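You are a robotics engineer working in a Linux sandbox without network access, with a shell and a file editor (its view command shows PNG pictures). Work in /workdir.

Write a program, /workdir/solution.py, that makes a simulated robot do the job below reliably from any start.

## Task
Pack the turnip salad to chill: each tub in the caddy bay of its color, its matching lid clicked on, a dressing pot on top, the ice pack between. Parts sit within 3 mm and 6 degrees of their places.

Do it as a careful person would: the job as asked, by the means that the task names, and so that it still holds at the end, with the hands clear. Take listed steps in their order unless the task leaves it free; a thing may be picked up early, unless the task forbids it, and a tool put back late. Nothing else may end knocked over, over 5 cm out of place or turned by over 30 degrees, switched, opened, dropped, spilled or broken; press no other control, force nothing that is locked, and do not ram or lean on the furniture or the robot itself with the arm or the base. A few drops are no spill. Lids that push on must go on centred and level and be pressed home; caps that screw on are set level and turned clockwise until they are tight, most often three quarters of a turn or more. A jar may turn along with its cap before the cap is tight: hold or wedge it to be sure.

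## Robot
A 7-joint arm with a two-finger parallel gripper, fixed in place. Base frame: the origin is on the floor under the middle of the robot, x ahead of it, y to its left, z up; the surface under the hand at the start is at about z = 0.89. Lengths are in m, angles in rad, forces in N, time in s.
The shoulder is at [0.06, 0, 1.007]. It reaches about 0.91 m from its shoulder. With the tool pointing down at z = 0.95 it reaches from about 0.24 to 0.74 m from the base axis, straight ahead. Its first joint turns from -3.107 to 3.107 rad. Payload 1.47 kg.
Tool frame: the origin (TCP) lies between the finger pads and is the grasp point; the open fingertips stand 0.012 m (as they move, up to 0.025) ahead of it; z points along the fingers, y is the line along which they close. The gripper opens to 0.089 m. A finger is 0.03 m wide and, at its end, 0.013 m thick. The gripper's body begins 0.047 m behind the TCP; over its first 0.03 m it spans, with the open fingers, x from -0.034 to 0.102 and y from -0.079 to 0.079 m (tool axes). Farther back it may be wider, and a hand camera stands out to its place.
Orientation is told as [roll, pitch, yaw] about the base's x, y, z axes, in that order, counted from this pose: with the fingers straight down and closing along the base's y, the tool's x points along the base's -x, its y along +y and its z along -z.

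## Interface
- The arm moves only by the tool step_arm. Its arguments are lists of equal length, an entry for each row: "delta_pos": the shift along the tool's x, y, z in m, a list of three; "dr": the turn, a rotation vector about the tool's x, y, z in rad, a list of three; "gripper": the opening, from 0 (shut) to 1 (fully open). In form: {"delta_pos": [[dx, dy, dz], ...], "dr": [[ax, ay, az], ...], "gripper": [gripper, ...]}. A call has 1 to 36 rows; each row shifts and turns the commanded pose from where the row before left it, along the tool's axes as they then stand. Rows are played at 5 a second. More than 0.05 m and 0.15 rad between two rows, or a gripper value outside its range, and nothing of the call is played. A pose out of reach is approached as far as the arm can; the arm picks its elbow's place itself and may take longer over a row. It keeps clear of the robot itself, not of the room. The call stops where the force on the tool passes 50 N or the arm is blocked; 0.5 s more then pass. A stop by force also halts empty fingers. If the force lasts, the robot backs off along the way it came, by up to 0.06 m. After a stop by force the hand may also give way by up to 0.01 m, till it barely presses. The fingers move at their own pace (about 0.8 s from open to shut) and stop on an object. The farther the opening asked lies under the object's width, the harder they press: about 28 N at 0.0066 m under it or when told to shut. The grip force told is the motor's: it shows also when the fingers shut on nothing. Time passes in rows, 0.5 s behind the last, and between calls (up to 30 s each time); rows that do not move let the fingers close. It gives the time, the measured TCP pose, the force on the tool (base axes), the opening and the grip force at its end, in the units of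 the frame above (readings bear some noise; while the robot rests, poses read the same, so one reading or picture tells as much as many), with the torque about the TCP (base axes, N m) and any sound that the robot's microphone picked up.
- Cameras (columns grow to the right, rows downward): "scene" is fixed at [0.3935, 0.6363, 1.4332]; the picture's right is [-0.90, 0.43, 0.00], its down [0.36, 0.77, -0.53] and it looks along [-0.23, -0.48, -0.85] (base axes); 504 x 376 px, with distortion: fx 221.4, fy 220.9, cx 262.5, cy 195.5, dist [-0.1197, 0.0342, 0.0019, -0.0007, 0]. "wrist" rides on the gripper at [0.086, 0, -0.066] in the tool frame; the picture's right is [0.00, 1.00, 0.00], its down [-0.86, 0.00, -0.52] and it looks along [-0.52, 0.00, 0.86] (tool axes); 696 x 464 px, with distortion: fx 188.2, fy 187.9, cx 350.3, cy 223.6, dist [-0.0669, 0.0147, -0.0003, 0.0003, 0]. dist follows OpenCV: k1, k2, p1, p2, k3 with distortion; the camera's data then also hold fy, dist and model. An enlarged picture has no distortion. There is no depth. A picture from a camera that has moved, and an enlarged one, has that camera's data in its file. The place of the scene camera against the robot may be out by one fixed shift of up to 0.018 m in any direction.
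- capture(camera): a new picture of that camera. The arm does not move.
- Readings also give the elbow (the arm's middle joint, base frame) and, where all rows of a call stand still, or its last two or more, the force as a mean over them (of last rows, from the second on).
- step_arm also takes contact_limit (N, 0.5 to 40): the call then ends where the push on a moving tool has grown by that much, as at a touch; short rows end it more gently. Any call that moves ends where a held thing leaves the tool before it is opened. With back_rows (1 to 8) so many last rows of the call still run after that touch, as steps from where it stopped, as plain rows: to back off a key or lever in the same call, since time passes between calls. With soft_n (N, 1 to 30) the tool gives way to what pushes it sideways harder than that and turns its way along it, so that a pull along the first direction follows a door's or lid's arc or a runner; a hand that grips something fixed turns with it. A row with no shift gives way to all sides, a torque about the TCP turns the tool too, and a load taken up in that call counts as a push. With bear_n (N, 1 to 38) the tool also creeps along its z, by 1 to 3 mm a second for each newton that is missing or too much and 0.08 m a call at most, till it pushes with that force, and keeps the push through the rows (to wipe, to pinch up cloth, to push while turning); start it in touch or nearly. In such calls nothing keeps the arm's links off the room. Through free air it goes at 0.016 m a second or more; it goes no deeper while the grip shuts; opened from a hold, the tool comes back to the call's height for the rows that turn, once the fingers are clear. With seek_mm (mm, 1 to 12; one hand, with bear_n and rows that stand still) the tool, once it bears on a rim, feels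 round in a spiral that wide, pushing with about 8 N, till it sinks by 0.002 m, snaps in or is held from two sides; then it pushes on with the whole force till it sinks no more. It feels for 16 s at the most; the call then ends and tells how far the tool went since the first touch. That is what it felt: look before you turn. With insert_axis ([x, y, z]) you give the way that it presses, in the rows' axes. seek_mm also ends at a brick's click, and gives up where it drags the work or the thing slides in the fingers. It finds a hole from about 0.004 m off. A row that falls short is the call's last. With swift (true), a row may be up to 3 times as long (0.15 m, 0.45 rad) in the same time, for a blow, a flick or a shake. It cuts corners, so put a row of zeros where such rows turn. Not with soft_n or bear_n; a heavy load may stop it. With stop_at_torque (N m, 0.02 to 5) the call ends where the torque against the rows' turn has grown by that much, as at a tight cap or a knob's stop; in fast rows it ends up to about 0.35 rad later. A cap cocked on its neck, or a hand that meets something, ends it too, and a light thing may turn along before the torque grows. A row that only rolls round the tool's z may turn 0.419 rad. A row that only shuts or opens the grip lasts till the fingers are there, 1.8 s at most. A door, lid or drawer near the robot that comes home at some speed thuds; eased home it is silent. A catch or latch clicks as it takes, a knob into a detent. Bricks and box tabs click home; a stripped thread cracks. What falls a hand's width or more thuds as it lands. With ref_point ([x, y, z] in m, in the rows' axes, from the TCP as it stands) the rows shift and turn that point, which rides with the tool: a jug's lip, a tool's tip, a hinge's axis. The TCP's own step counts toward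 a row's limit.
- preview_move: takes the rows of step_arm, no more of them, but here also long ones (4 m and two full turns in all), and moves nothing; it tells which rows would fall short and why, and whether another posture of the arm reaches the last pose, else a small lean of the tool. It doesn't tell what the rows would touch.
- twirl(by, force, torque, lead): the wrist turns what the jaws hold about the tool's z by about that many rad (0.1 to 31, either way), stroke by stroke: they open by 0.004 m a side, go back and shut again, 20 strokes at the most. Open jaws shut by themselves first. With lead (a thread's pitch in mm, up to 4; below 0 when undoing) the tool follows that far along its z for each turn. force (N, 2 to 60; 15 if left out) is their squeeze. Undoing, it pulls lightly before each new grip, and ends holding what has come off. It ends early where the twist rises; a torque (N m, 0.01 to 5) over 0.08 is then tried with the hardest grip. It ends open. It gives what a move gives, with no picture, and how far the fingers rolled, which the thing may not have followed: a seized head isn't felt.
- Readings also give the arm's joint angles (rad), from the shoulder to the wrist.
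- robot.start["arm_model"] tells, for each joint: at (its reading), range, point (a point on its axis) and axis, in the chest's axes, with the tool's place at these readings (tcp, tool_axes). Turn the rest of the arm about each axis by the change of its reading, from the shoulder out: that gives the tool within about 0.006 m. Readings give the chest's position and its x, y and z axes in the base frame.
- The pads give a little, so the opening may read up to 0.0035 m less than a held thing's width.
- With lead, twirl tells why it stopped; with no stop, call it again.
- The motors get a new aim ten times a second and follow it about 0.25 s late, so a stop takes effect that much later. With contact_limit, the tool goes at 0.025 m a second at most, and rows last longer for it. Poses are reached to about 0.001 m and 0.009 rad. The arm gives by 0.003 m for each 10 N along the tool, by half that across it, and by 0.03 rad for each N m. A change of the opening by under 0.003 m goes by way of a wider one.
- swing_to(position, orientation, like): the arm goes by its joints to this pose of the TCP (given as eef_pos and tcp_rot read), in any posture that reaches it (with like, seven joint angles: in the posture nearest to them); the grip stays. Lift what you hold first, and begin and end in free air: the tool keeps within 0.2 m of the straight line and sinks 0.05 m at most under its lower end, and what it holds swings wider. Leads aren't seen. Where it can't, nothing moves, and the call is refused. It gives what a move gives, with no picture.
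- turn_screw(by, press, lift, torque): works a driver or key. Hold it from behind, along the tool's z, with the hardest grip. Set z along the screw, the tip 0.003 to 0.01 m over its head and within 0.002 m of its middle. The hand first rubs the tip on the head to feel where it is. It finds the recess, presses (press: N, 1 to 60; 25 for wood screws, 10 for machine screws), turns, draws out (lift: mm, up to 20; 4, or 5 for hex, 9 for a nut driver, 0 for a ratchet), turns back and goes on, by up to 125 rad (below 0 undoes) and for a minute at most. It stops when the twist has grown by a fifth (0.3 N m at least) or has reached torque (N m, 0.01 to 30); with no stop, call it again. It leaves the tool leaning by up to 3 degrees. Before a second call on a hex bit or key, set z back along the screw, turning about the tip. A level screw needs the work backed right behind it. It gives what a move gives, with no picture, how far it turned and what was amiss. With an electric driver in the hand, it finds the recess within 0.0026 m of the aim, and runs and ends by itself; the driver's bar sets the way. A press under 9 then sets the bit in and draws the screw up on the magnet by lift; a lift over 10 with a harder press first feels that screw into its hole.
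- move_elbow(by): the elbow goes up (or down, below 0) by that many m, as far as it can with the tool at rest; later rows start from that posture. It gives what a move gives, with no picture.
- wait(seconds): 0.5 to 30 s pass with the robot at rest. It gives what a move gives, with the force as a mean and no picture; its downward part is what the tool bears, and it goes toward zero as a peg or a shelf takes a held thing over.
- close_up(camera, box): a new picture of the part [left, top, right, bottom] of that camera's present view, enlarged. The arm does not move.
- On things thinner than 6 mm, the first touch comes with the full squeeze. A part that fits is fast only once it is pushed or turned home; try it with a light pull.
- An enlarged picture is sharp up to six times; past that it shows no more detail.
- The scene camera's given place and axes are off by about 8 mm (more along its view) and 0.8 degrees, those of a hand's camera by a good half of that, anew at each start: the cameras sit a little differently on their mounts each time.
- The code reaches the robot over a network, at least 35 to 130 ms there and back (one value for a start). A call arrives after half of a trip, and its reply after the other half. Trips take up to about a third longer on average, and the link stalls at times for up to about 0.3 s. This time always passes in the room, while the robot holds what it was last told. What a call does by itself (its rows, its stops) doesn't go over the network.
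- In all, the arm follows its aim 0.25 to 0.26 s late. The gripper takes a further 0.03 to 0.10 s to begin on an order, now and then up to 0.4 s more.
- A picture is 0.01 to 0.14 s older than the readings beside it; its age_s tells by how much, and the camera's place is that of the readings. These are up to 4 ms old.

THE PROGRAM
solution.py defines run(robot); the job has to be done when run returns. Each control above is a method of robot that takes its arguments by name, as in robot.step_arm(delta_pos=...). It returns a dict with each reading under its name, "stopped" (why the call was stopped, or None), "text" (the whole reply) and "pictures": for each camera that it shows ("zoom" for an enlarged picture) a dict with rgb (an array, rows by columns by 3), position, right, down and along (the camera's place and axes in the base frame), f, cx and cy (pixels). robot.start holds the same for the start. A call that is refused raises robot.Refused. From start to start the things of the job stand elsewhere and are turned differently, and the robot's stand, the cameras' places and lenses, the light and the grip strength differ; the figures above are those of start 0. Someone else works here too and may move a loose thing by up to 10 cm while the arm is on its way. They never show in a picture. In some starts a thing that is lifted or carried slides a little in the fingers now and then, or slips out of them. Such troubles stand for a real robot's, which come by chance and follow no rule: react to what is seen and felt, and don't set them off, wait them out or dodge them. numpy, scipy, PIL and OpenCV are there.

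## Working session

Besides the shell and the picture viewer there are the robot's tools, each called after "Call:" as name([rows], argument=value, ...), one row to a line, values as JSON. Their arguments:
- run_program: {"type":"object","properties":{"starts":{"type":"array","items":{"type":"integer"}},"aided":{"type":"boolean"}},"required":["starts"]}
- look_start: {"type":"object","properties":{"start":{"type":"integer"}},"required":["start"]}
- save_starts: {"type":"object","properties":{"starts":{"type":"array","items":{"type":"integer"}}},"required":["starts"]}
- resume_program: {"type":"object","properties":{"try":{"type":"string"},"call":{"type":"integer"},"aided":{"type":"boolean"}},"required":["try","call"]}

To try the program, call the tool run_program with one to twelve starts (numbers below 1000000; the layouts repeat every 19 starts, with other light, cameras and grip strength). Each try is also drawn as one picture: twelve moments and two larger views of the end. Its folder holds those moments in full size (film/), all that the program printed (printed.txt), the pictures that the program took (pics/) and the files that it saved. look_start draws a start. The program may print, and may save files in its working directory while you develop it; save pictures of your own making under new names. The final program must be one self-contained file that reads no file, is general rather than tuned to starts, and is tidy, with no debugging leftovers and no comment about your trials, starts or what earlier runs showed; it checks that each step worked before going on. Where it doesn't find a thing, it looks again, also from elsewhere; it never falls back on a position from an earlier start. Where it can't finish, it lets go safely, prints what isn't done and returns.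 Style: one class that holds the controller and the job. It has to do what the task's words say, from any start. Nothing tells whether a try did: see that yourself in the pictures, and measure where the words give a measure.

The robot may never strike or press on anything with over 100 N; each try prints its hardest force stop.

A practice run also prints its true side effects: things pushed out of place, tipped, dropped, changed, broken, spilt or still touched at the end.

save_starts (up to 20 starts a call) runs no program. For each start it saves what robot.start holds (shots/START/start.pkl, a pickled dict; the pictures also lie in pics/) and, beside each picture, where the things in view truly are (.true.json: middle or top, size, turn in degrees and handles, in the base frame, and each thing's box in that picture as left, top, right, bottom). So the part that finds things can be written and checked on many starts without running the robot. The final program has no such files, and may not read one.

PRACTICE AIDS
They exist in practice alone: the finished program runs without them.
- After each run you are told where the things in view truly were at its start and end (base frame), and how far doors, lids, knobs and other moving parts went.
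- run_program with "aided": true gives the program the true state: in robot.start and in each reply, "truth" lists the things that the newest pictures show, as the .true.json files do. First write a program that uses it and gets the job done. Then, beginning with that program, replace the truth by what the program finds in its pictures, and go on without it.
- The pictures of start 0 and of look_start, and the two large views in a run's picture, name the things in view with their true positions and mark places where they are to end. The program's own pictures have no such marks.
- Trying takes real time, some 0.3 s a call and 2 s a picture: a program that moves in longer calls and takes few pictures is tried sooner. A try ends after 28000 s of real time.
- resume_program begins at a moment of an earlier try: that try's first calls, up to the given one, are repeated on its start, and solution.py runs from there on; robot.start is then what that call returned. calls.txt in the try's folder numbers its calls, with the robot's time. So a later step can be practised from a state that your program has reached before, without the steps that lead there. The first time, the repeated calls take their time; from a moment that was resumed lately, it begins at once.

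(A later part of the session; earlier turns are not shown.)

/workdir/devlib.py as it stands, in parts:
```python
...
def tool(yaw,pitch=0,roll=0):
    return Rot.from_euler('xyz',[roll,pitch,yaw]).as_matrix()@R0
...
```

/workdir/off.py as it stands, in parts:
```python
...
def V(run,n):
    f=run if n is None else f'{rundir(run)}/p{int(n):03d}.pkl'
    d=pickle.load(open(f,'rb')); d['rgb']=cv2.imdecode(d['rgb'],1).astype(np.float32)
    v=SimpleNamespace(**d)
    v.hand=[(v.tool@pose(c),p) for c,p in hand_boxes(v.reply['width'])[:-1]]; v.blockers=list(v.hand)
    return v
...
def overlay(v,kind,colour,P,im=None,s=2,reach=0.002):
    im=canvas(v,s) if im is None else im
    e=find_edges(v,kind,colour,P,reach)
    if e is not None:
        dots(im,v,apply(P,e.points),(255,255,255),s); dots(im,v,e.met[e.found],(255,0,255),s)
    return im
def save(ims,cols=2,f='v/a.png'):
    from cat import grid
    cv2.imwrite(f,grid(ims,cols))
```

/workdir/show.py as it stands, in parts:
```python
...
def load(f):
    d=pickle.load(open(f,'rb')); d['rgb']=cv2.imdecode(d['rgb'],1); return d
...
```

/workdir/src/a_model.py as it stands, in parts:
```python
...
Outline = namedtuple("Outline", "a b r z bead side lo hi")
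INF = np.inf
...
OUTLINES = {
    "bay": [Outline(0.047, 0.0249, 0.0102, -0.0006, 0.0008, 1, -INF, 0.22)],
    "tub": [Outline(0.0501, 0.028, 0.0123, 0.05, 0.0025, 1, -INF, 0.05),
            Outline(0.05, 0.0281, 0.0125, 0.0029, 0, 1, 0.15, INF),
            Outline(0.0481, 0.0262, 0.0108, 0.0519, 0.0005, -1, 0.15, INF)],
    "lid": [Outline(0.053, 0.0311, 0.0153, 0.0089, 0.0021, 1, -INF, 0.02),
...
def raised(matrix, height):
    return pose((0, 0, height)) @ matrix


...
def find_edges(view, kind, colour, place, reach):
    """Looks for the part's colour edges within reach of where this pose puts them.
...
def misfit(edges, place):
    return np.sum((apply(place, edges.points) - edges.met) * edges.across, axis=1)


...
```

```bash
cd /workdir; cat runs/012_start0/printed.txt | cut -c1-170
```

```text
  p0 discover red bay [0.375 0.36  0.895] err [ 4.4 -2.1 -4.4] yaw 0.4 truetilt 0
  p0 discover yellow bay [0.449 0.278 0.896] err [ 5.6 -2.8 -3. ] yaw 0.3 truetilt 0
  p0 discover green bay [0.287 0.281 0.893] err [ 2.7 -3.5 -6. ] yaw 0.0 truetilt 0
  p0 discover blue bay [0.362 0.2   0.897] err [ 4.7 -4.2 -2.1] yaw 0.1 truetilt 0
  calib [-5.27  1.23 -0.77 -0.1  -1.11  1.59 -0.99] (np.float64(0.09178762726048363), 20)
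  p6 discover pot for the red lid [0.213 0.387 0.893] err [-0.6 -0.1 -1. ] yaw 0.0 truetilt 0
  p6 discover pot for the yellow lid [0.247 0.42  0.893] err [ 0.2  0.9 -1. ] yaw 0.0 truetilt 0
  p6 discover pot for the green lid [0.281 0.453 0.893] err [-0.1  0.9 -1. ] yaw 0.0 truetilt 0
  p6 discover pot for the blue lid [0.18  0.354 0.893] err [-0.1 -0.1 -1. ] yaw 0.0 truetilt 0
  p6 discover ice pack [0.51  0.137 0.894] err [-0.6  0.3  0.2] yaw -0.1 truetilt 0
  p7 discover red tub [0.129 0.442 0.896] err [-0.4 -0.2  2.1] yaw 0.5 truetilt 0
  p7 discover yellow tub [0.104 0.598 0.896] err [ 0.1 -1.4  2.4] yaw 0.2 truetilt 0
  p7 discover green tub [0.194 0.507 0.897] err [-0.2  0.3  3. ] yaw 0.5 truetilt 0
  p7 discover blue tub [0.037 0.535 0.894] err [-0.9  0.   0.2] yaw 0.4 truetilt 0
  p8 discover red lid [0.722 0.019 0.889] err [ 4.1 -1.3 -4.7] yaw 0.1 truetilt 0
  p8 discover yellow lid [ 0.657 -0.052  0.893] err [ 0.1 -0.6 -0.7] yaw 0.2 truetilt 0
  p8 discover green lid [0.555 0.037 0.893] err [-0.4 -0.3 -0.7] yaw 0.3 truetilt 0
  p8 discover blue lid [0.616 0.108 0.893] err [ 0.3  0.2 -0.7] yaw 0.2 truetilt 0
  p9 update red tub True sc 1.00 sp 0.13 z 0.8930 tilt 0.0 err [-0.1 -0.5 -1. ] yaw 0.4 truetilt 0
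  p10 update red tub True sc 1.00 sp 0.13 z 0.8930 tilt 0.0 err [ 0.4 -0.9 -1. ] yaw 0.4 truetilt 0
  p11 update red bay True sc 1.00 sp 0.10 z 0.8982 tilt 0.0 err [ 0.2 -0.2 -0.8] yaw 0.2 truetilt 0
  p12 grip red tub d [-0.3  0.1 -1. ] [ 0.1 -0.  -0.2] pitch -0.0 err [0.6 0.2 0.3] yaw 0.5 truetilt 0
  lower False gap nan off [-0.5  1.  15.8] j [1.335, 0.038, -0.476, 2.018, 0.016, 1.091, -1.461]
  p13 update red bay True sc 1.00 sp 0.11 z 0.8982 tilt 0.0 err [-0.1 -0.2 -0.8] yaw 0.3 truetilt 0
  p14 grip red tub d [-0.  -0.   0.1] [ 0. -0. -0.] pitch -0.0 err [ 0.1  0.1 -0.2] yaw 0.5 truetilt 0
  lower True gap 0.9 off [-0.  -0.4  0.9] j [1.278, 0.049, -0.424, 2.049, 0.024, 1.049, -1.464]
  p15 update red tub True sc 1.00 sp 0.13 z 0.8982 tilt 0.0 err [ 0.2 -0.1 -0.8] yaw 0.2 truetilt 0
  seated True [0.1 0.4 0. ] t 74.2 cpu 13
packed the red tub
  p16 update yellow tub True sc 0.95 sp 0.13 z 0.8930 tilt 0.0 err [ 0.  -0.5 -1. ] yaw 0.3 truetilt 0
  p17 update yellow tub True sc 0.87 sp 0.20 z 0.8933 tilt 0.8 err [ 0.8 -1.1 -0.7] yaw 0.3 truetilt 0
  p18 update yellow bay True sc 0.88 sp 0.11 z 0.8982 tilt 0.0 err [ 0.4  0.6 -0.8] yaw 0.2 truetilt 0
  p19 grip yellow tub d [-0.9 -0.  -0.9] [ 0.2 -0.4  0.3] pitch -0.0 err [ 1.2 -0.4 -0.3] yaw -0.3 truetilt 0
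  lower True gap 0.8 off [0.3 0.1 0.8] j [1.011, 0.04, -0.382, 2.059, 0.019, 1.037, -1.698]
  p20 update yellow tub True sc 0.97 sp 0.12 z 0.8982 tilt 0.0 err [ 0.1 -0.1 -0.8] yaw 0.0 truetilt 0
  seated True [ 0.7 -0.8  0. ] t 105.7 cpu 17
packed the yellow tub
  p21 update green tub True sc 1.00 sp 0.14 z 0.8930 tilt 0.0 err [ 0.8  0.2 -1. ] yaw 0.3 truetilt 0
  p22 update green tub True sc 1.00 sp 0.12 z 0.8930 tilt 0.0 err [ 1.  -0.8 -1. ] yaw 0.4 truetilt 0
  p23 update green bay True sc 0.99 sp 0.12 z 0.8982 tilt 0.0 err [ 0.4 -0.3 -0.8] yaw 0.2 truetilt 0
  p24 grip green tub d [-0.   0.2 -0.9] [-0.2  0.  -0.1] pitch -0.0 err [ 0.2 -0.5 -0.1] yaw 0.2 truetilt 0
  lower True gap 1.1 off [ 0.2 -0.1  1.1] j [1.121, -0.346, -0.202, 2.44, -0.082, 1.042, -1.335]
  p25 update green tub True sc 1.00 sp 0.14 z 0.8982 tilt 0.0 err [-0.3 -0.4 -0.8] yaw 0.0 truetilt 0
  seated True [ 0.1 -0.1  0. ] t 135.1 cpu 18
packed the green tub
  p26 update blue tub True sc 1.00 sp 0.14 z 0.8930 tilt 0.0 err [ 0.1  0.4 -1. ] yaw 0.4 truetilt 0
  p27 update blue tub True sc 1.00 sp 0.13 z 0.8930 tilt 0.0 err [ 0.6 -0.5 -1. ] yaw 0.5 truetilt 0
  p28 update blue bay True sc 1.00 sp 0.12 z 0.8982 tilt 0.0 err [ 0.6  0.2 -0.8] yaw 0.3 truetilt 0
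  p29 grip blue tub d [-0.3  0.1 -1.2] [-0.2  0.1  0. ] pitch 0.0 err [-0.1 -0.6  0.6] yaw 0.0 truetilt 0
  lower True gap 1.0 off [0.3 0.4 1. ] j [0.988, -0.365, -0.358, 2.442, -0.147, 1.051, -1.58]
  p30 update blue tub True sc 0.92 sp 0.15 z 0.8982 tilt 0.0 err [ 0.2 -0.3 -0.8] yaw 0.1 truetilt 0
  seated True [ 0.4 -0.7  0. ] t 173.9 cpu 20
packed the blue tub
  p31 update red lid True sc 1.00 sp 0.08 z 0.8930 tilt 0.0 err [ 0.6 -0.1 -0.7] yaw 0.2 truetilt 0
  p32 update red lid True sc 0.99 sp 0.11 z 0.8930 tilt 0.0 err [-0.6  0.3 -0.7] yaw 0.1 truetilt 0
  p33 update red tub True sc 0.99 sp 0.15 z 0.8982 tilt 0.0 err [ 0.4 -0.5 -0.8] yaw 0.1 truetilt 0
  p34 grip red lid d [-0.5  0.2 -0.9] [0.1 0.  0.1] pitch 0.01 err [ 0.2 -0.4 -0.4] yaw -0.1 truetilt 0
   [161 t209.0] [0.3708, 0.3617, 0.9786] [-3.1, 0.7, 16.8] 0.0374 ['heard: snap']
  lower True gap 2.2 off [0.3 0.1 0.9] j [2.271, 0.569, -1.66, 1.957, 0.595, 1.293, 1.246]
  p35 update red lid True sc 1.00 sp 0.08 z 0.9422 tilt 0.0 err [-0.6 -0.2 -1.5] yaw -0.1 truetilt 0
  seated True [ 0.2 -0.1  0. ] t 214.0 cpu 23
packed the red lid
  p36 update yellow lid True sc 1.00 sp 0.08 z 0.8930 tilt 0.0 err [-0.4 -0.2 -0.7] yaw 0.2 truetilt 0
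  p37 update yellow lid True sc 0.92 sp 0.13 z 0.8930 tilt 0.0 err [-0.8 -0.3 -0.7] yaw 0.2 truetilt 0
  p38 update yellow tub True sc 0.78 sp 0.15 z 0.8982 tilt 0.0 err [-0.1 -0.5 -0.8] yaw -0.1 truetilt 0
  p39 grip yellow lid d [ 0.3  0.3 -1.1] [ 0.  -0.1  0.2] pitch 0.0 err [ 0.2 -0.2 -0.3] yaw -0.3 truetilt 0
   [189 t244.5] [0.4436, 0.283, 0.9787] [-4.7, -1.0, 16.8] 0.0375 ['heard: snap']
  lower True gap 2.5 off [-0.1  0.2  1.1] j [2.107, 0.307, -1.595, 1.988, 0.333, 1.173, 1.21]
  p40 update yellow lid True sc 0.91 sp 0.09 z 0.9422 tilt 0.0 err [-0.4 -0.3 -1.5] yaw -0.3 truetilt 0
  seated True [0.4 0.1 0. ] t 249.5 cpu 26
packed the yellow lid
  p41 update green lid True sc 1.00 sp 0.07 z 0.8930 tilt 0.0 err [-0.3  0.1 -0.7] yaw 0.2 truetilt 0
  p42 update green lid True sc 1.00 sp 0.11 z 0.8930 tilt 0.0 err [-1.3  0.4 -0.7] yaw 0.2 truetilt 0
  p43 update green tub True sc 1.00 sp 0.12 z 0.8982 tilt 0.0 err [-0.4 -0.5 -0.8] yaw 0.0 truetilt 0
  p44 grip green lid d [ 0.3  0.2 -1. ] [ 0.1  0.  -0. ] pitch 0.01 err [-0.4 -0.4 -0. ] yaw 0.3 truetilt 0
   [218 t279.8] [0.2854, 0.2849, 0.9784] [-1.2, -6.9, 14.5] 0.0375 ['heard: snap']
  lower True gap 2.1 off [0.4 0.5 0.7] j [1.447, -0.419, -0.482, 2.368, -0.208, 1.155, 1.929]
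  p45 update green lid True sc 0.99 sp 0.09 z 0.9422 tilt 0.0 err [-0.5  0.2 -1.5] yaw -0.2 truetilt 0
  seated True [ 0.5 -0.4  0. ] t 284.7 cpu 30
packed the green lid
  p46 update blue lid True sc 1.00 sp 0.07 z 0.8930 tilt 0.0 err [-0.2  0.  -0.7] yaw 0.2 truetilt 0
  p47 update blue lid False sc 0.00 sp 10.00 z 0.8930 tilt 0.0 err [14.8 72.  -0.7] yaw -2.8 truetilt 0
the blue lid has moved
  p48 update blue lid False sc 0.00 sp 10.00 z 0.8930 tilt 0.0 err [14.8 72.  -0.7] yaw -2.8 truetilt 0
  p49 discover blue lid [0.601 0.035 0.893] err [ 0.2 -1.1 -0.7] yaw -0.3 truetilt 0
  p50 update blue lid True sc 0.98 sp 0.08 z 0.8930 tilt 0.0 err [ 0.1 -0.8 -0.7] yaw -0.3 truetilt 0
  p51 update blue lid True sc 1.00 sp 0.11 z 0.8930 tilt 0.0 err [-0.7 -0.5 -0.7] yaw -0.4 truetilt 0
  p52 update blue tub True sc 0.88 sp 0.15 z 0.8982 tilt 0.0 err [-0.2 -0.5 -0.8] yaw 0.4 truetilt 0
  p53 grip blue lid d [ 0.2  0.3 -1. ] [-0.   0.1  0.2] pitch 0.0 err [-0.1 -0.   0.1] yaw 0.0 truetilt 0
   [252 t324.8] [0.3586, 0.205, 0.9788] [-5.5, -7.7, 16.6] 0.0374 ['heard: snap']
  lower True gap 2.5 off [0.6 0.6 1.1] j [1.192, -0.438, -0.52, 2.374, -0.236, 1.159, 1.637]
  p54 update blue lid True sc 0.98 sp 0.09 z 0.9422 tilt 0.0 err [ 0.3 -0.2 -1.5] yaw -0.5 truetilt 0
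  seated True [-0.1 -0.6  0. ] t 329.7 cpu 35
packed the blue lid
  p55 update pot for the red lid True sc 1.00 sp 0.09 z 0.8930 tilt 0.0 err [-0.1 -0.9 -1. ] yaw 0.0 truetilt 0
  p56 update pot for the red lid True sc 0.88 sp 0.28 z 0.8930 tilt 0.0 err [-0.6 -1.3 -1. ] yaw 0.0 truetilt 0
  p57 update red lid True sc 0.93 sp 0.08 z 0.9422 tilt 0.0 err [-0.4 -0.3 -1.5] yaw 0.0 truetilt 0
  p58 grip pot for the red lid d [-1.1  0.4 -0.9] [-0.3 -1.1  0. ] pitch 0.0 err [-0.3 -0.7 -0.8] yaw 0.0 truetilt 0
  lower True gap 1.4 off [ 0.6 -0.4  1.4] j [1.499, -0.007, -0.637, 1.972, -0.002, 1.157, 0.307]
  p59 update pot for the red lid True sc 1.00 sp 0.30 z 0.9528 tilt 0.0 err [-0.1 -0.7 -1.2] yaw 0.0 truetilt 0
  seated True [-0.4 -1.4  0. ] t 358.9 cpu 43
packed the pot for the red lid
  p60 update pot for the yellow lid True sc 1.00 sp 0.09 z 0.8930 tilt 0.0 err [ 0.4  0.3 -1. ] yaw 0.0 truetilt 0
  p61 update pot for the yellow lid True sc 0.93 sp 0.23 z 0.8930 tilt 0.0 err [ 0.6 -0.3 -1. ] yaw 0.0 truetilt 0
  p62 update yellow lid True sc 0.95 sp 0.10 z 0.9422 tilt 0.0 err [-0.1 -0.5 -1.5] yaw -0.3 truetilt 0
  p63 grip pot for the yellow lid d [-0.8  0.3 -1. ] [ 0.  -1.1  0. ] pitch 0.0 err [-0.5 -0.8 -0.2] yaw 0.0 truetilt 0
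  lower True gap 1.4 off [ 0.4 -1.2  1.4] j [1.388, -0.014, -0.752, 1.981, -0.009, 1.147, 0.031]
  p64 update pot for the yellow lid True sc 1.00 sp 0.12 z 0.9528 tilt 0.0 err [ 0.2 -0.7 -1.2] yaw 0.0 truetilt 0
  seated True [-1.7 -0.2  0. ] t 396.0 cpu 51
packed the pot for the yellow lid
  p65 update pot for the green lid True sc 1.00 sp 0.09 z 0.8930 tilt 0.0 err [ 0.1 -0.2 -1. ] yaw 0.0 truetilt 0
  p66 update pot for the green lid True sc 0.94 sp 0.25 z 0.8930 tilt 0.0 err [ 0.2 -0.5 -1. ] yaw 0.0 truetilt 0
  p67 update green lid True sc 0.92 sp 0.09 z 0.9422 tilt 0.0 err [-0.2  0.  -1.5] yaw -0.1 truetilt 0
  p68 grip pot for the green lid d [-4.8  0.3  1.4] [ 0.6 -4.2  0. ] pitch 0.01 err [-1.5 -3.9 -2.4] yaw 0.0 truetilt 0
  lower False gap 8.0 off [-0.2 -0.2  8. ] j [1.492, -0.511, -0.499, 2.372, -0.26, 1.162, 0.005]
  p69 update green lid True sc 0.91 sp 0.08 z 0.9422 tilt 0.0 err [-0.1 -0.1 -1.5] yaw 0.1 truetilt 0
  p70 grip pot for the green lid d [ 2.2 -0.4 -1.1] [-0.   1.6  0. ] pitch 0.09 err [-0.9 -2.2 -1. ] yaw 0.0 truetilt 5
  lower False gap 7.0 off [-0.2 -0.1  7. ] j [1.482, -0.487, -0.492, 2.356, -0.248, 1.18, -0.007]
  p71 update green lid True sc 0.90 sp 0.09 z 0.9422 tilt 0.0 err [-0.5 -0.4 -1.5] yaw 0.5 truetilt 0
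  p72 grip pot for the green lid d [ 0.5  0.5 -0.3] [-0.6  0.3  0. ] pitch 0.05 err [-0.5 -1.6 -1.6] yaw 0.0 truetilt 2
  lower False gap 8.5 off [-0.2  0.1  8.5] j [1.47, -0.48, -0.483, 2.351, -0.232, 1.183, -0.016]
  p73 update green lid True sc 0.94 sp 0.08 z 0.9422 tilt 0.0 err [-0.5 -1.  -1.5] yaw 0.4 truetilt 0
the pot for the green lid does not go into its place
  p74 update green lid True sc 0.90 sp 0.09 z 0.9422 tilt 0.0 err [-0.3 -0.6 -1.5] yaw 0.5 truetilt 0
  p75 grip pot for the green lid d [ 0.3  0.1 -0.1] [-0.2  0.3  0. ] pitch 0.05 err [ 0.2 -1.9 -0.5] yaw 0.0 truetilt 2
  lower False gap 6.9 off [-0.  -0.5  6.9] j [1.463, -0.471, -0.485, 2.346, -0.218, 1.189, -0.031]
  p76 update green lid True sc 1.00 sp 0.16 z 0.9435 tilt 0.1 err [ 0.1 -0.6 -0.2] yaw 0.4 truetilt 0
  p77 grip pot for the green lid d [ 0.6  0.3 -0.3] [-0.5  0.5  0. ] pitch 0.04 err [-0.5 -1.4 -0.5] yaw 0.0 truetilt 2
  lower False gap 6.9 off [0.1 0.2 6.9] j [1.447, -0.457, -0.476, 2.335, -0.201, 1.197, -0.045]
  p78 update green lid True sc 0.90 sp 0.09 z 0.9422 tilt 0.0 err [ 0.  -0.7 -1.5] yaw 0.4 truetilt 0
  p79 grip pot for the green lid d [-0.1 -0.1  0. ] [ 0.1 -0.1  0.1] pitch 0.03 err [ 0.3 -2.  -0.5] yaw 0.0 truetilt 2
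  lower False gap 7.4 off [0.2 0.3 7.4] j [1.443, -0.463, -0.475, 2.342, -0.202, 1.189, -0.044]
  p80 update green lid True sc 0.92 sp 0.08 z 0.9422 tilt 0.0 err [-0.2 -0.5 -1.5] yaw 0.5 truetilt 0
the pot for the green lid does not go into its place
  p81 update green lid True sc 0.93 sp 0.08 z 0.9422 tilt 0.0 err [ 0.1 -0.5 -1.5] yaw 0.5 truetilt 0
  p82 grip pot for the green lid d [ 0.7  0.2 -0.4] [-0.2  0.5  0. ] pitch 0.03 err [ 0.7 -1.  -0. ] yaw 0.0 truetilt 2
  lower False gap 6.9 off [0.2 0.  6.9] j [1.431, -0.459, -0.464, 2.342, -0.195, 1.19, -0.049]
  p83 update green lid True sc 0.92 sp 0.08 z 0.9422 tilt 0.0 err [-0.  -0.8 -1.5] yaw 0.4 truetilt 0
  p84 grip pot for the green lid d [-0.4  0.3  0.4] [-1.   0.3  0.1] pitch 0.02 err [ 0.2 -1.2 -0.7] yaw 0.0 truetilt 1
  lower False gap 6.8 off [-0.3 -0.3  6.8] j [1.422, -0.445, -0.469, 2.328, -0.164, 1.203, -0.075]
  p85 update green lid True sc 0.93 sp 0.09 z 0.9422 tilt 0.0 err [ 0.5 -0.7 -1.5] yaw 0.1 truetilt 0
  p86 grip pot for the green lid d [ 0.5  0.2 -0.3] [-0.2  0.2  0. ] pitch 0.03 err [ 0.  -0.9 -0.1] yaw 0.0 truetilt 2
  lower True gap 1.7 off [-0.2 -1.   1.7] j [1.414, -0.438, -0.466, 2.34, -0.162, 1.19, -0.077]
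  p87 update pot for the green lid True sc 1.00 sp 0.12 z 0.9528 tilt 0.0 err [ 0.3 -0.6 -1.2] yaw 0.0 truetilt 0
  seated True [0.9 0.9 0. ] t 503.9 cpu 63
packed the pot for the green lid
  p88 update pot for the blue lid True sc 1.00 sp 0.10 z 0.8930 tilt 0.0 err [ 0.4 -0.5 -1. ] yaw 0.0 truetilt 0
  p89 update pot for the blue lid True sc 0.84 sp 0.28 z 0.8930 tilt 0.0 err [-0.  -1.2 -1. ] yaw 0.0 truetilt 0
  p90 update blue lid True sc 0.98 sp 0.08 z 0.9422 tilt 0.0 err [ 0.5 -0.6 -1.5] yaw -0.6 truetilt 0
  p91 grip pot for the blue lid d [-0.4  0.7 -1.1] [-0.7 -0.3  0.1] pitch 0.01 err [ 0.4 -0.4  0.6] yaw 0.0 truetilt 0
  lower True gap 1.6 off [0.9 0.1 1.6] j [1.201, -0.452, -0.525, 2.34, -0.229, 1.197, 0.112]
  p92 update pot for the blue lid True sc 1.00 sp 0.13 z 0.9528 tilt 0.0 err [ 0.  -0.1 -1.2] yaw 0.0 truetilt 0
  seated True [-0.  -0.7  0. ] t 536.0 cpu 70
packed the pot for the blue lid
  p93 update red lid True sc 0.97 sp 0.08 z 0.9422 tilt 0.0 err [-0.8 -0.5 -1.5] yaw 0.1 truetilt 0
  p94 update yellow lid True sc 0.96 sp 0.08 z 0.9422 tilt 0.0 err [ 0.2 -0.7 -1.5] yaw -0.3 truetilt 0
  p95 update green lid True sc 0.95 sp 0.09 z 0.9422 tilt 0.0 err [-0.   0.1 -1.5] yaw -0.3 truetilt 0
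  p96 update blue lid True sc 0.98 sp 0.08 z 0.9422 tilt 0.0 err [ 0.2 -0.8 -1.5] yaw 0.4 truetilt 0
  p97 update ice pack True sc 0.97 sp 0.25 z 0.8930 tilt 0.0 err [-0.9 -0.4 -1. ] yaw 0.2 truetilt 0
  p98 update ice pack True sc 0.98 sp 0.57 z 0.8930 tilt 0.0 err [-2.2 -2.  -1. ] yaw 0.2 truetilt 0
  p99 grip ice pack d [-3.9  0.7 -0.3] [-0.3  1.3  0. ] pitch 0.0 err [ 4.1 -4.5 -0.9] yaw 0.3 truetilt 0
  lower False gap 22.8 off [ 0.1  0.  22.8] j [1.674, -0.293, -0.81, 2.129, -0.239, 1.237, -1.347]
  p100 grip ice pack d [ 0.1  0.1 -0.2] [-0.1  0.1 -0.1] pitch -0.02 err [ 4.2 -4.4  0.1] yaw 0.2 truetilt 2
  lower False gap 21.6 off [ 0.3 -0.6 21.6] j [1.642, -0.276, -0.784, 2.126, -0.232, 1.239, -1.356]
  p101 grip ice pack d [ 5.  -0.1 -1.1] [ 0.  -1.   0.1] pitch -0.02 err [0.1 0.1 0.4] yaw 0.1 truetilt 1
  lower True gap 1.6 off [ 0.9 -0.9  1.6] j [1.602, -0.267, -0.785, 2.185, -0.209, 1.162, -1.386]
  p102 update ice pack True sc 1.00 sp 0.27 z 0.8982 tilt 0.0 err [-0.  -0.2 -0.8] yaw 0.2 truetilt 0
  seated True [ 1.  -0.1  0. ] t 581.4 cpu 76
packed the ice pack
```

View /workdir/runs/012_start0/film.png

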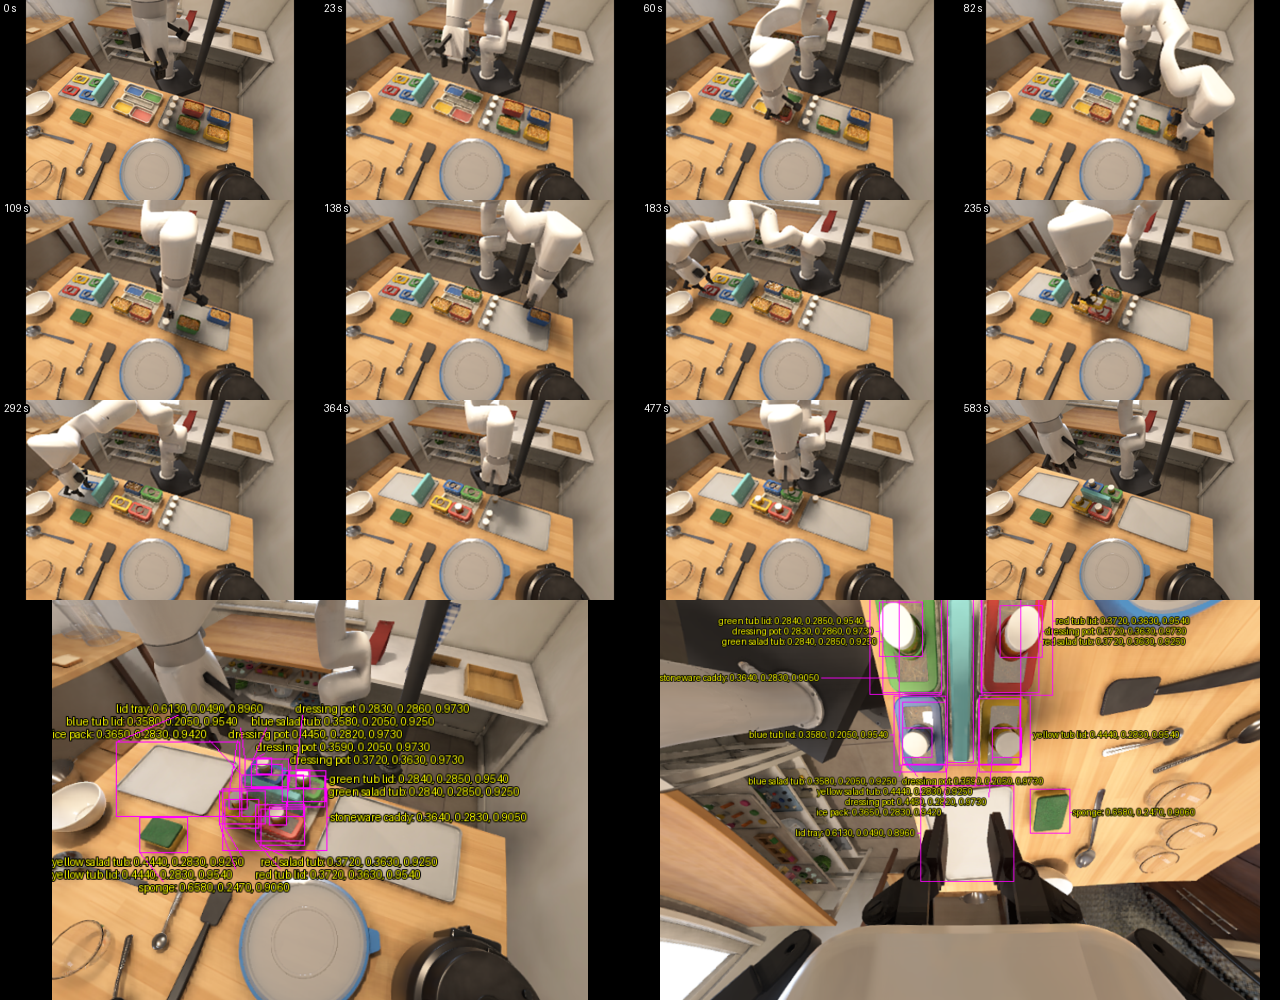

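```bash
cd /workdir; ls -l --time-style=full-iso runs/012_start0/solution.py runs/012_start0/film.png solution.py runs/011_start0/film.png | cut -c30-; cat > t2.py <<'E'
from off import *
ims=[]
for n in [58,68,70,91,99,98]:
    v=V('012',n)
    name=v.held or 'ice pack'
    k,c,P,_=v.parts[name]
    if v.held: P=v.tool@v.grip
    ims.append(overlay(v,k,c,P,s=1,reach=.003))
save(ims)
E
python3 t2.py
```

```text
121 1970-01-01 00:00:00.000000000 +0000 runs/011_start0/film.png
741 1970-01-01 00:00:00.000000000 +0000 runs/012_start0/film.png
672 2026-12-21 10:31:15.616426458 +0000 runs/012_start0/solution.py
672 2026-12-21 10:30:54.279036454 +0000 solution.py
```

View /workdir/v/a.png

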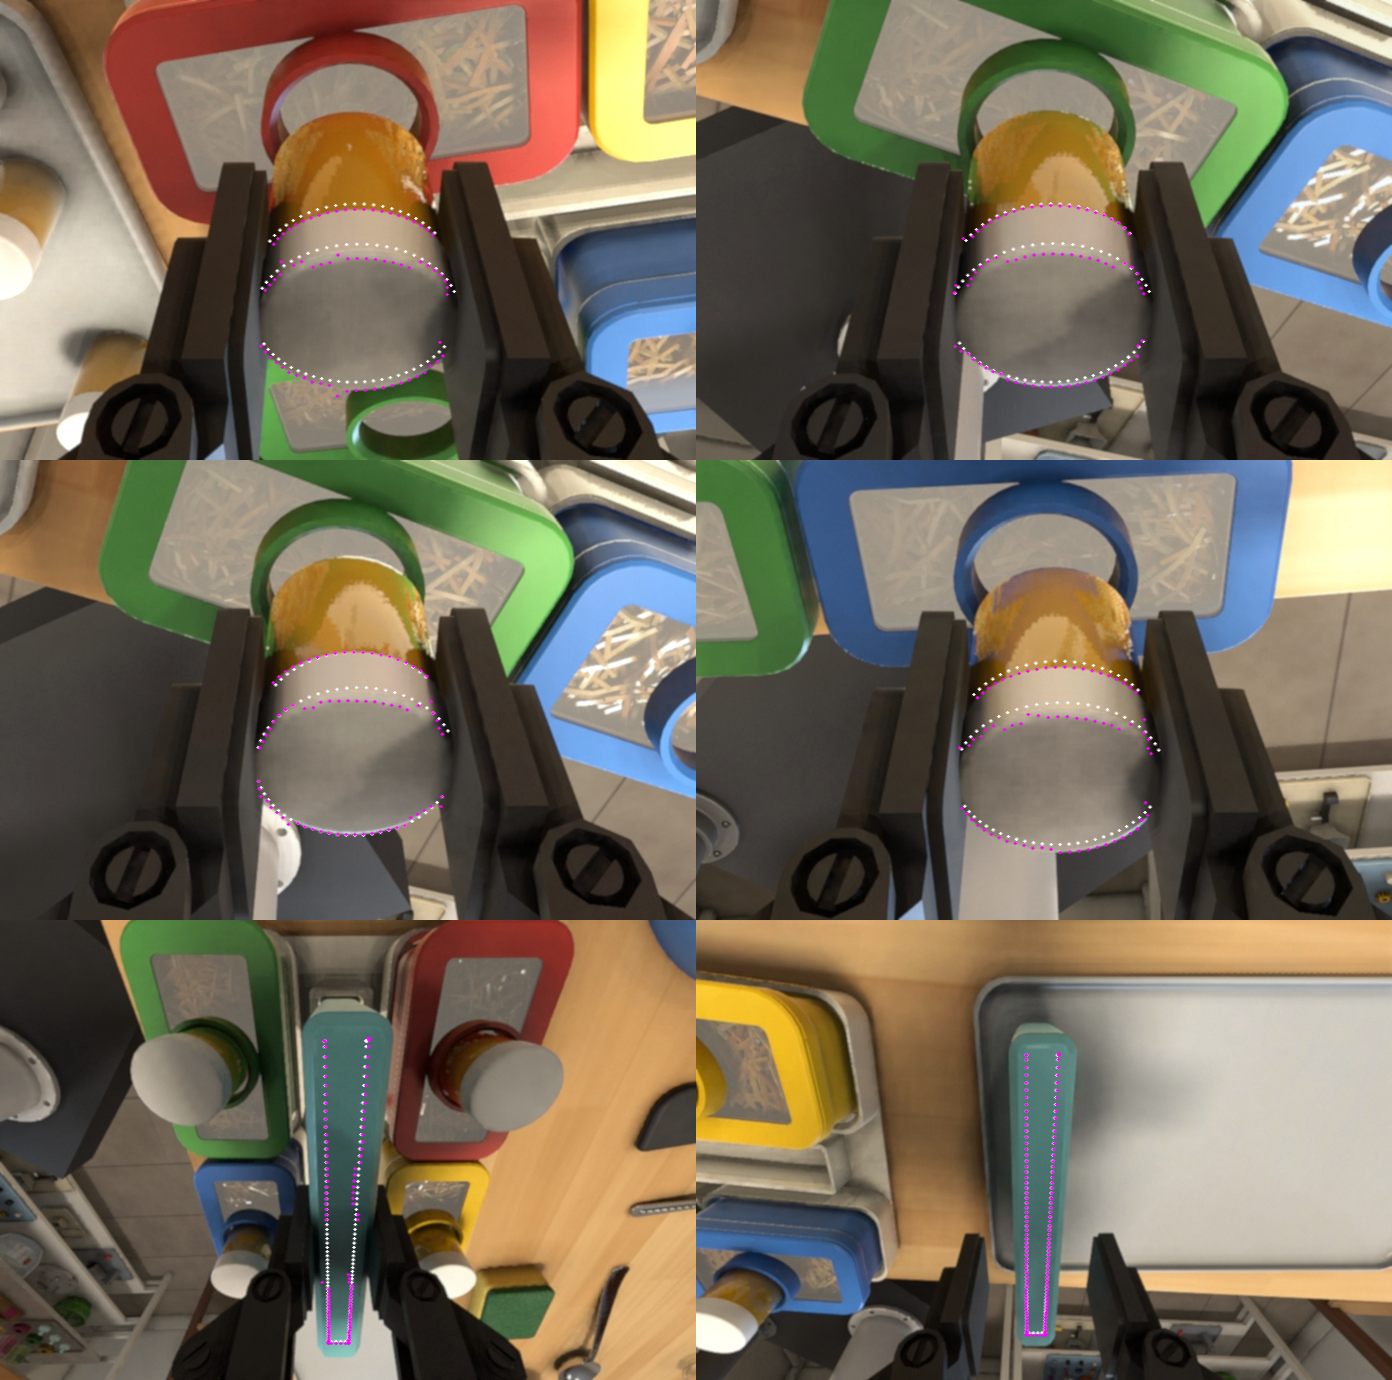

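```bash
cd /workdir; cat > t2.py <<'E'
from off import *
ims=[]
OUTLINES['pot']=[Outline(0.0155, 0.0155, 0.0155, 0.0373, 0, 1, -INF, 0.15),Outline(0.0156, 0.0156, 0.0156, 0.029, 0, 1, 0.4, INF),Outline(0.0142, 0.0142, 0.0142, 0.038, 0, 1, 0.4, INF),Outline(0.0153, 0.0153, 0.0153, 0.001, 0, 1, 0.3, INF)]
for run,n in [('012',58),('012',63),('012',68),('012',91),('010',23),('010',24),('010',25),('010',29),('010',30),('010',31)]:
    v=V(run,n)
    if run=='012':
        k,c,P,_=v.parts[v.held]; P=raised(v.tool@v.grip,.001)
    else:
        m,PP=pickle.load(open('v/ba3.pkl','rb')); v.camera=v.tool@m; k,c='pot','white'; P=PP['pot for the red lid' if n<28 else 'pot for the yellow lid']
    e=find_edges(v,k,c,P,.002); mis=misfit(e,P)*1000
    print(run,n,[(z,int((s:=(np.abs(e.points[:,2]-z)<1e-5)&e.found).sum()),np.round(np.percentile(mis[s],[20,50,80]),2).tolist() if s.any() else None) for z in (.0373,.029,.038,.001)])
    ims.append(overlay(v,k,c,P,s=1,reach=.002)[60:430,170:530])
save(ims,4)
E
python3 t2.py
```

```text
012 58 [(0.0373, 26, [-0.42, -0.18, 0.03]), (0.029, 22, [0.03, 0.15, 0.21]), (0.038, 21, [-1.31, -0.16, -0.07]), (0.001, 22, [0.77, 0.96, 1.0])]
012 63 [(0.0373, 27, [-0.32, -0.04, 0.12]), (0.029, 22, [-0.1, 0.04, 0.15]), (0.038, 21, [-1.28, -0.3, -0.25]), (0.001, 22, [0.85, 0.94, 0.97])]
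012 68 [(0.0373, 27, [0.02, 0.07, 0.47]), (0.029, 22, [-0.44, -0.38, -0.25]), (0.038, 21, [-0.87, -0.73, -0.66]), (0.001, 22, [0.4, 0.51, 0.63])]
012 91 [(0.0373, 26, [-0.39, 0.03, 0.13]), (0.029, 21, [0.1, 0.2, 0.24]), (0.038, 20, [-0.71, -0.23, -0.18]), (0.001, 21, [1.0, 1.06, 1.09])]
010 23 [(0.0373, 42, [-0.02, 0.06, 0.17]), (0.029, 18, [-0.16, -0.12, -0.03]), (0.038, 17, [-0.81, -0.68, -0.54]), (0.001, 19, [0.49, 0.54, 0.64])]
010 24 [(0.0373, 41, [-0.14, -0.1, -0.02]), (0.029, 18, [0.01, 0.04, 0.08]), (0.038, 17, [-0.45, -0.39, -0.34]), (0.001, 19, [0.69, 0.74, 0.83])]
010 25 [(0.0373, 42, [-0.15, -0.06, 0.13]), (0.029, 17, [-0.04, -0.02, 0.05]), (0.038, 16, [-1.49, -1.16, -0.53]), (0.001, 18, [0.58, 0.66, 0.73])]
010 29 [(0.0373, 43, [-0.24, 0.06, 0.22]), (0.029, 17, [-0.17, -0.15, -0.09]), (0.038, 17, [-1.15, -0.83, -0.53]), (0.001, 17, [0.48, 0.52, 0.63])]
010 30 [(0.0373, 42, [-0.06, 0.01, 0.04]), (0.029, 17, [-0.03, 0.01, 0.02]), (0.038, 17, [-1.12, -0.29, -0.21]), (0.001, 19, [0.67, 0.74, 0.82])]
010 31 [(0.0373, 42, [-0.2, -0.02, 0.13]), (0.029, 17, [-0.13, -0.07, 0.05]), (0.038, 17, [-1.31, -1.16, -0.46]), (0.001, 18, [0.57, 0.64, 0.7])]
```

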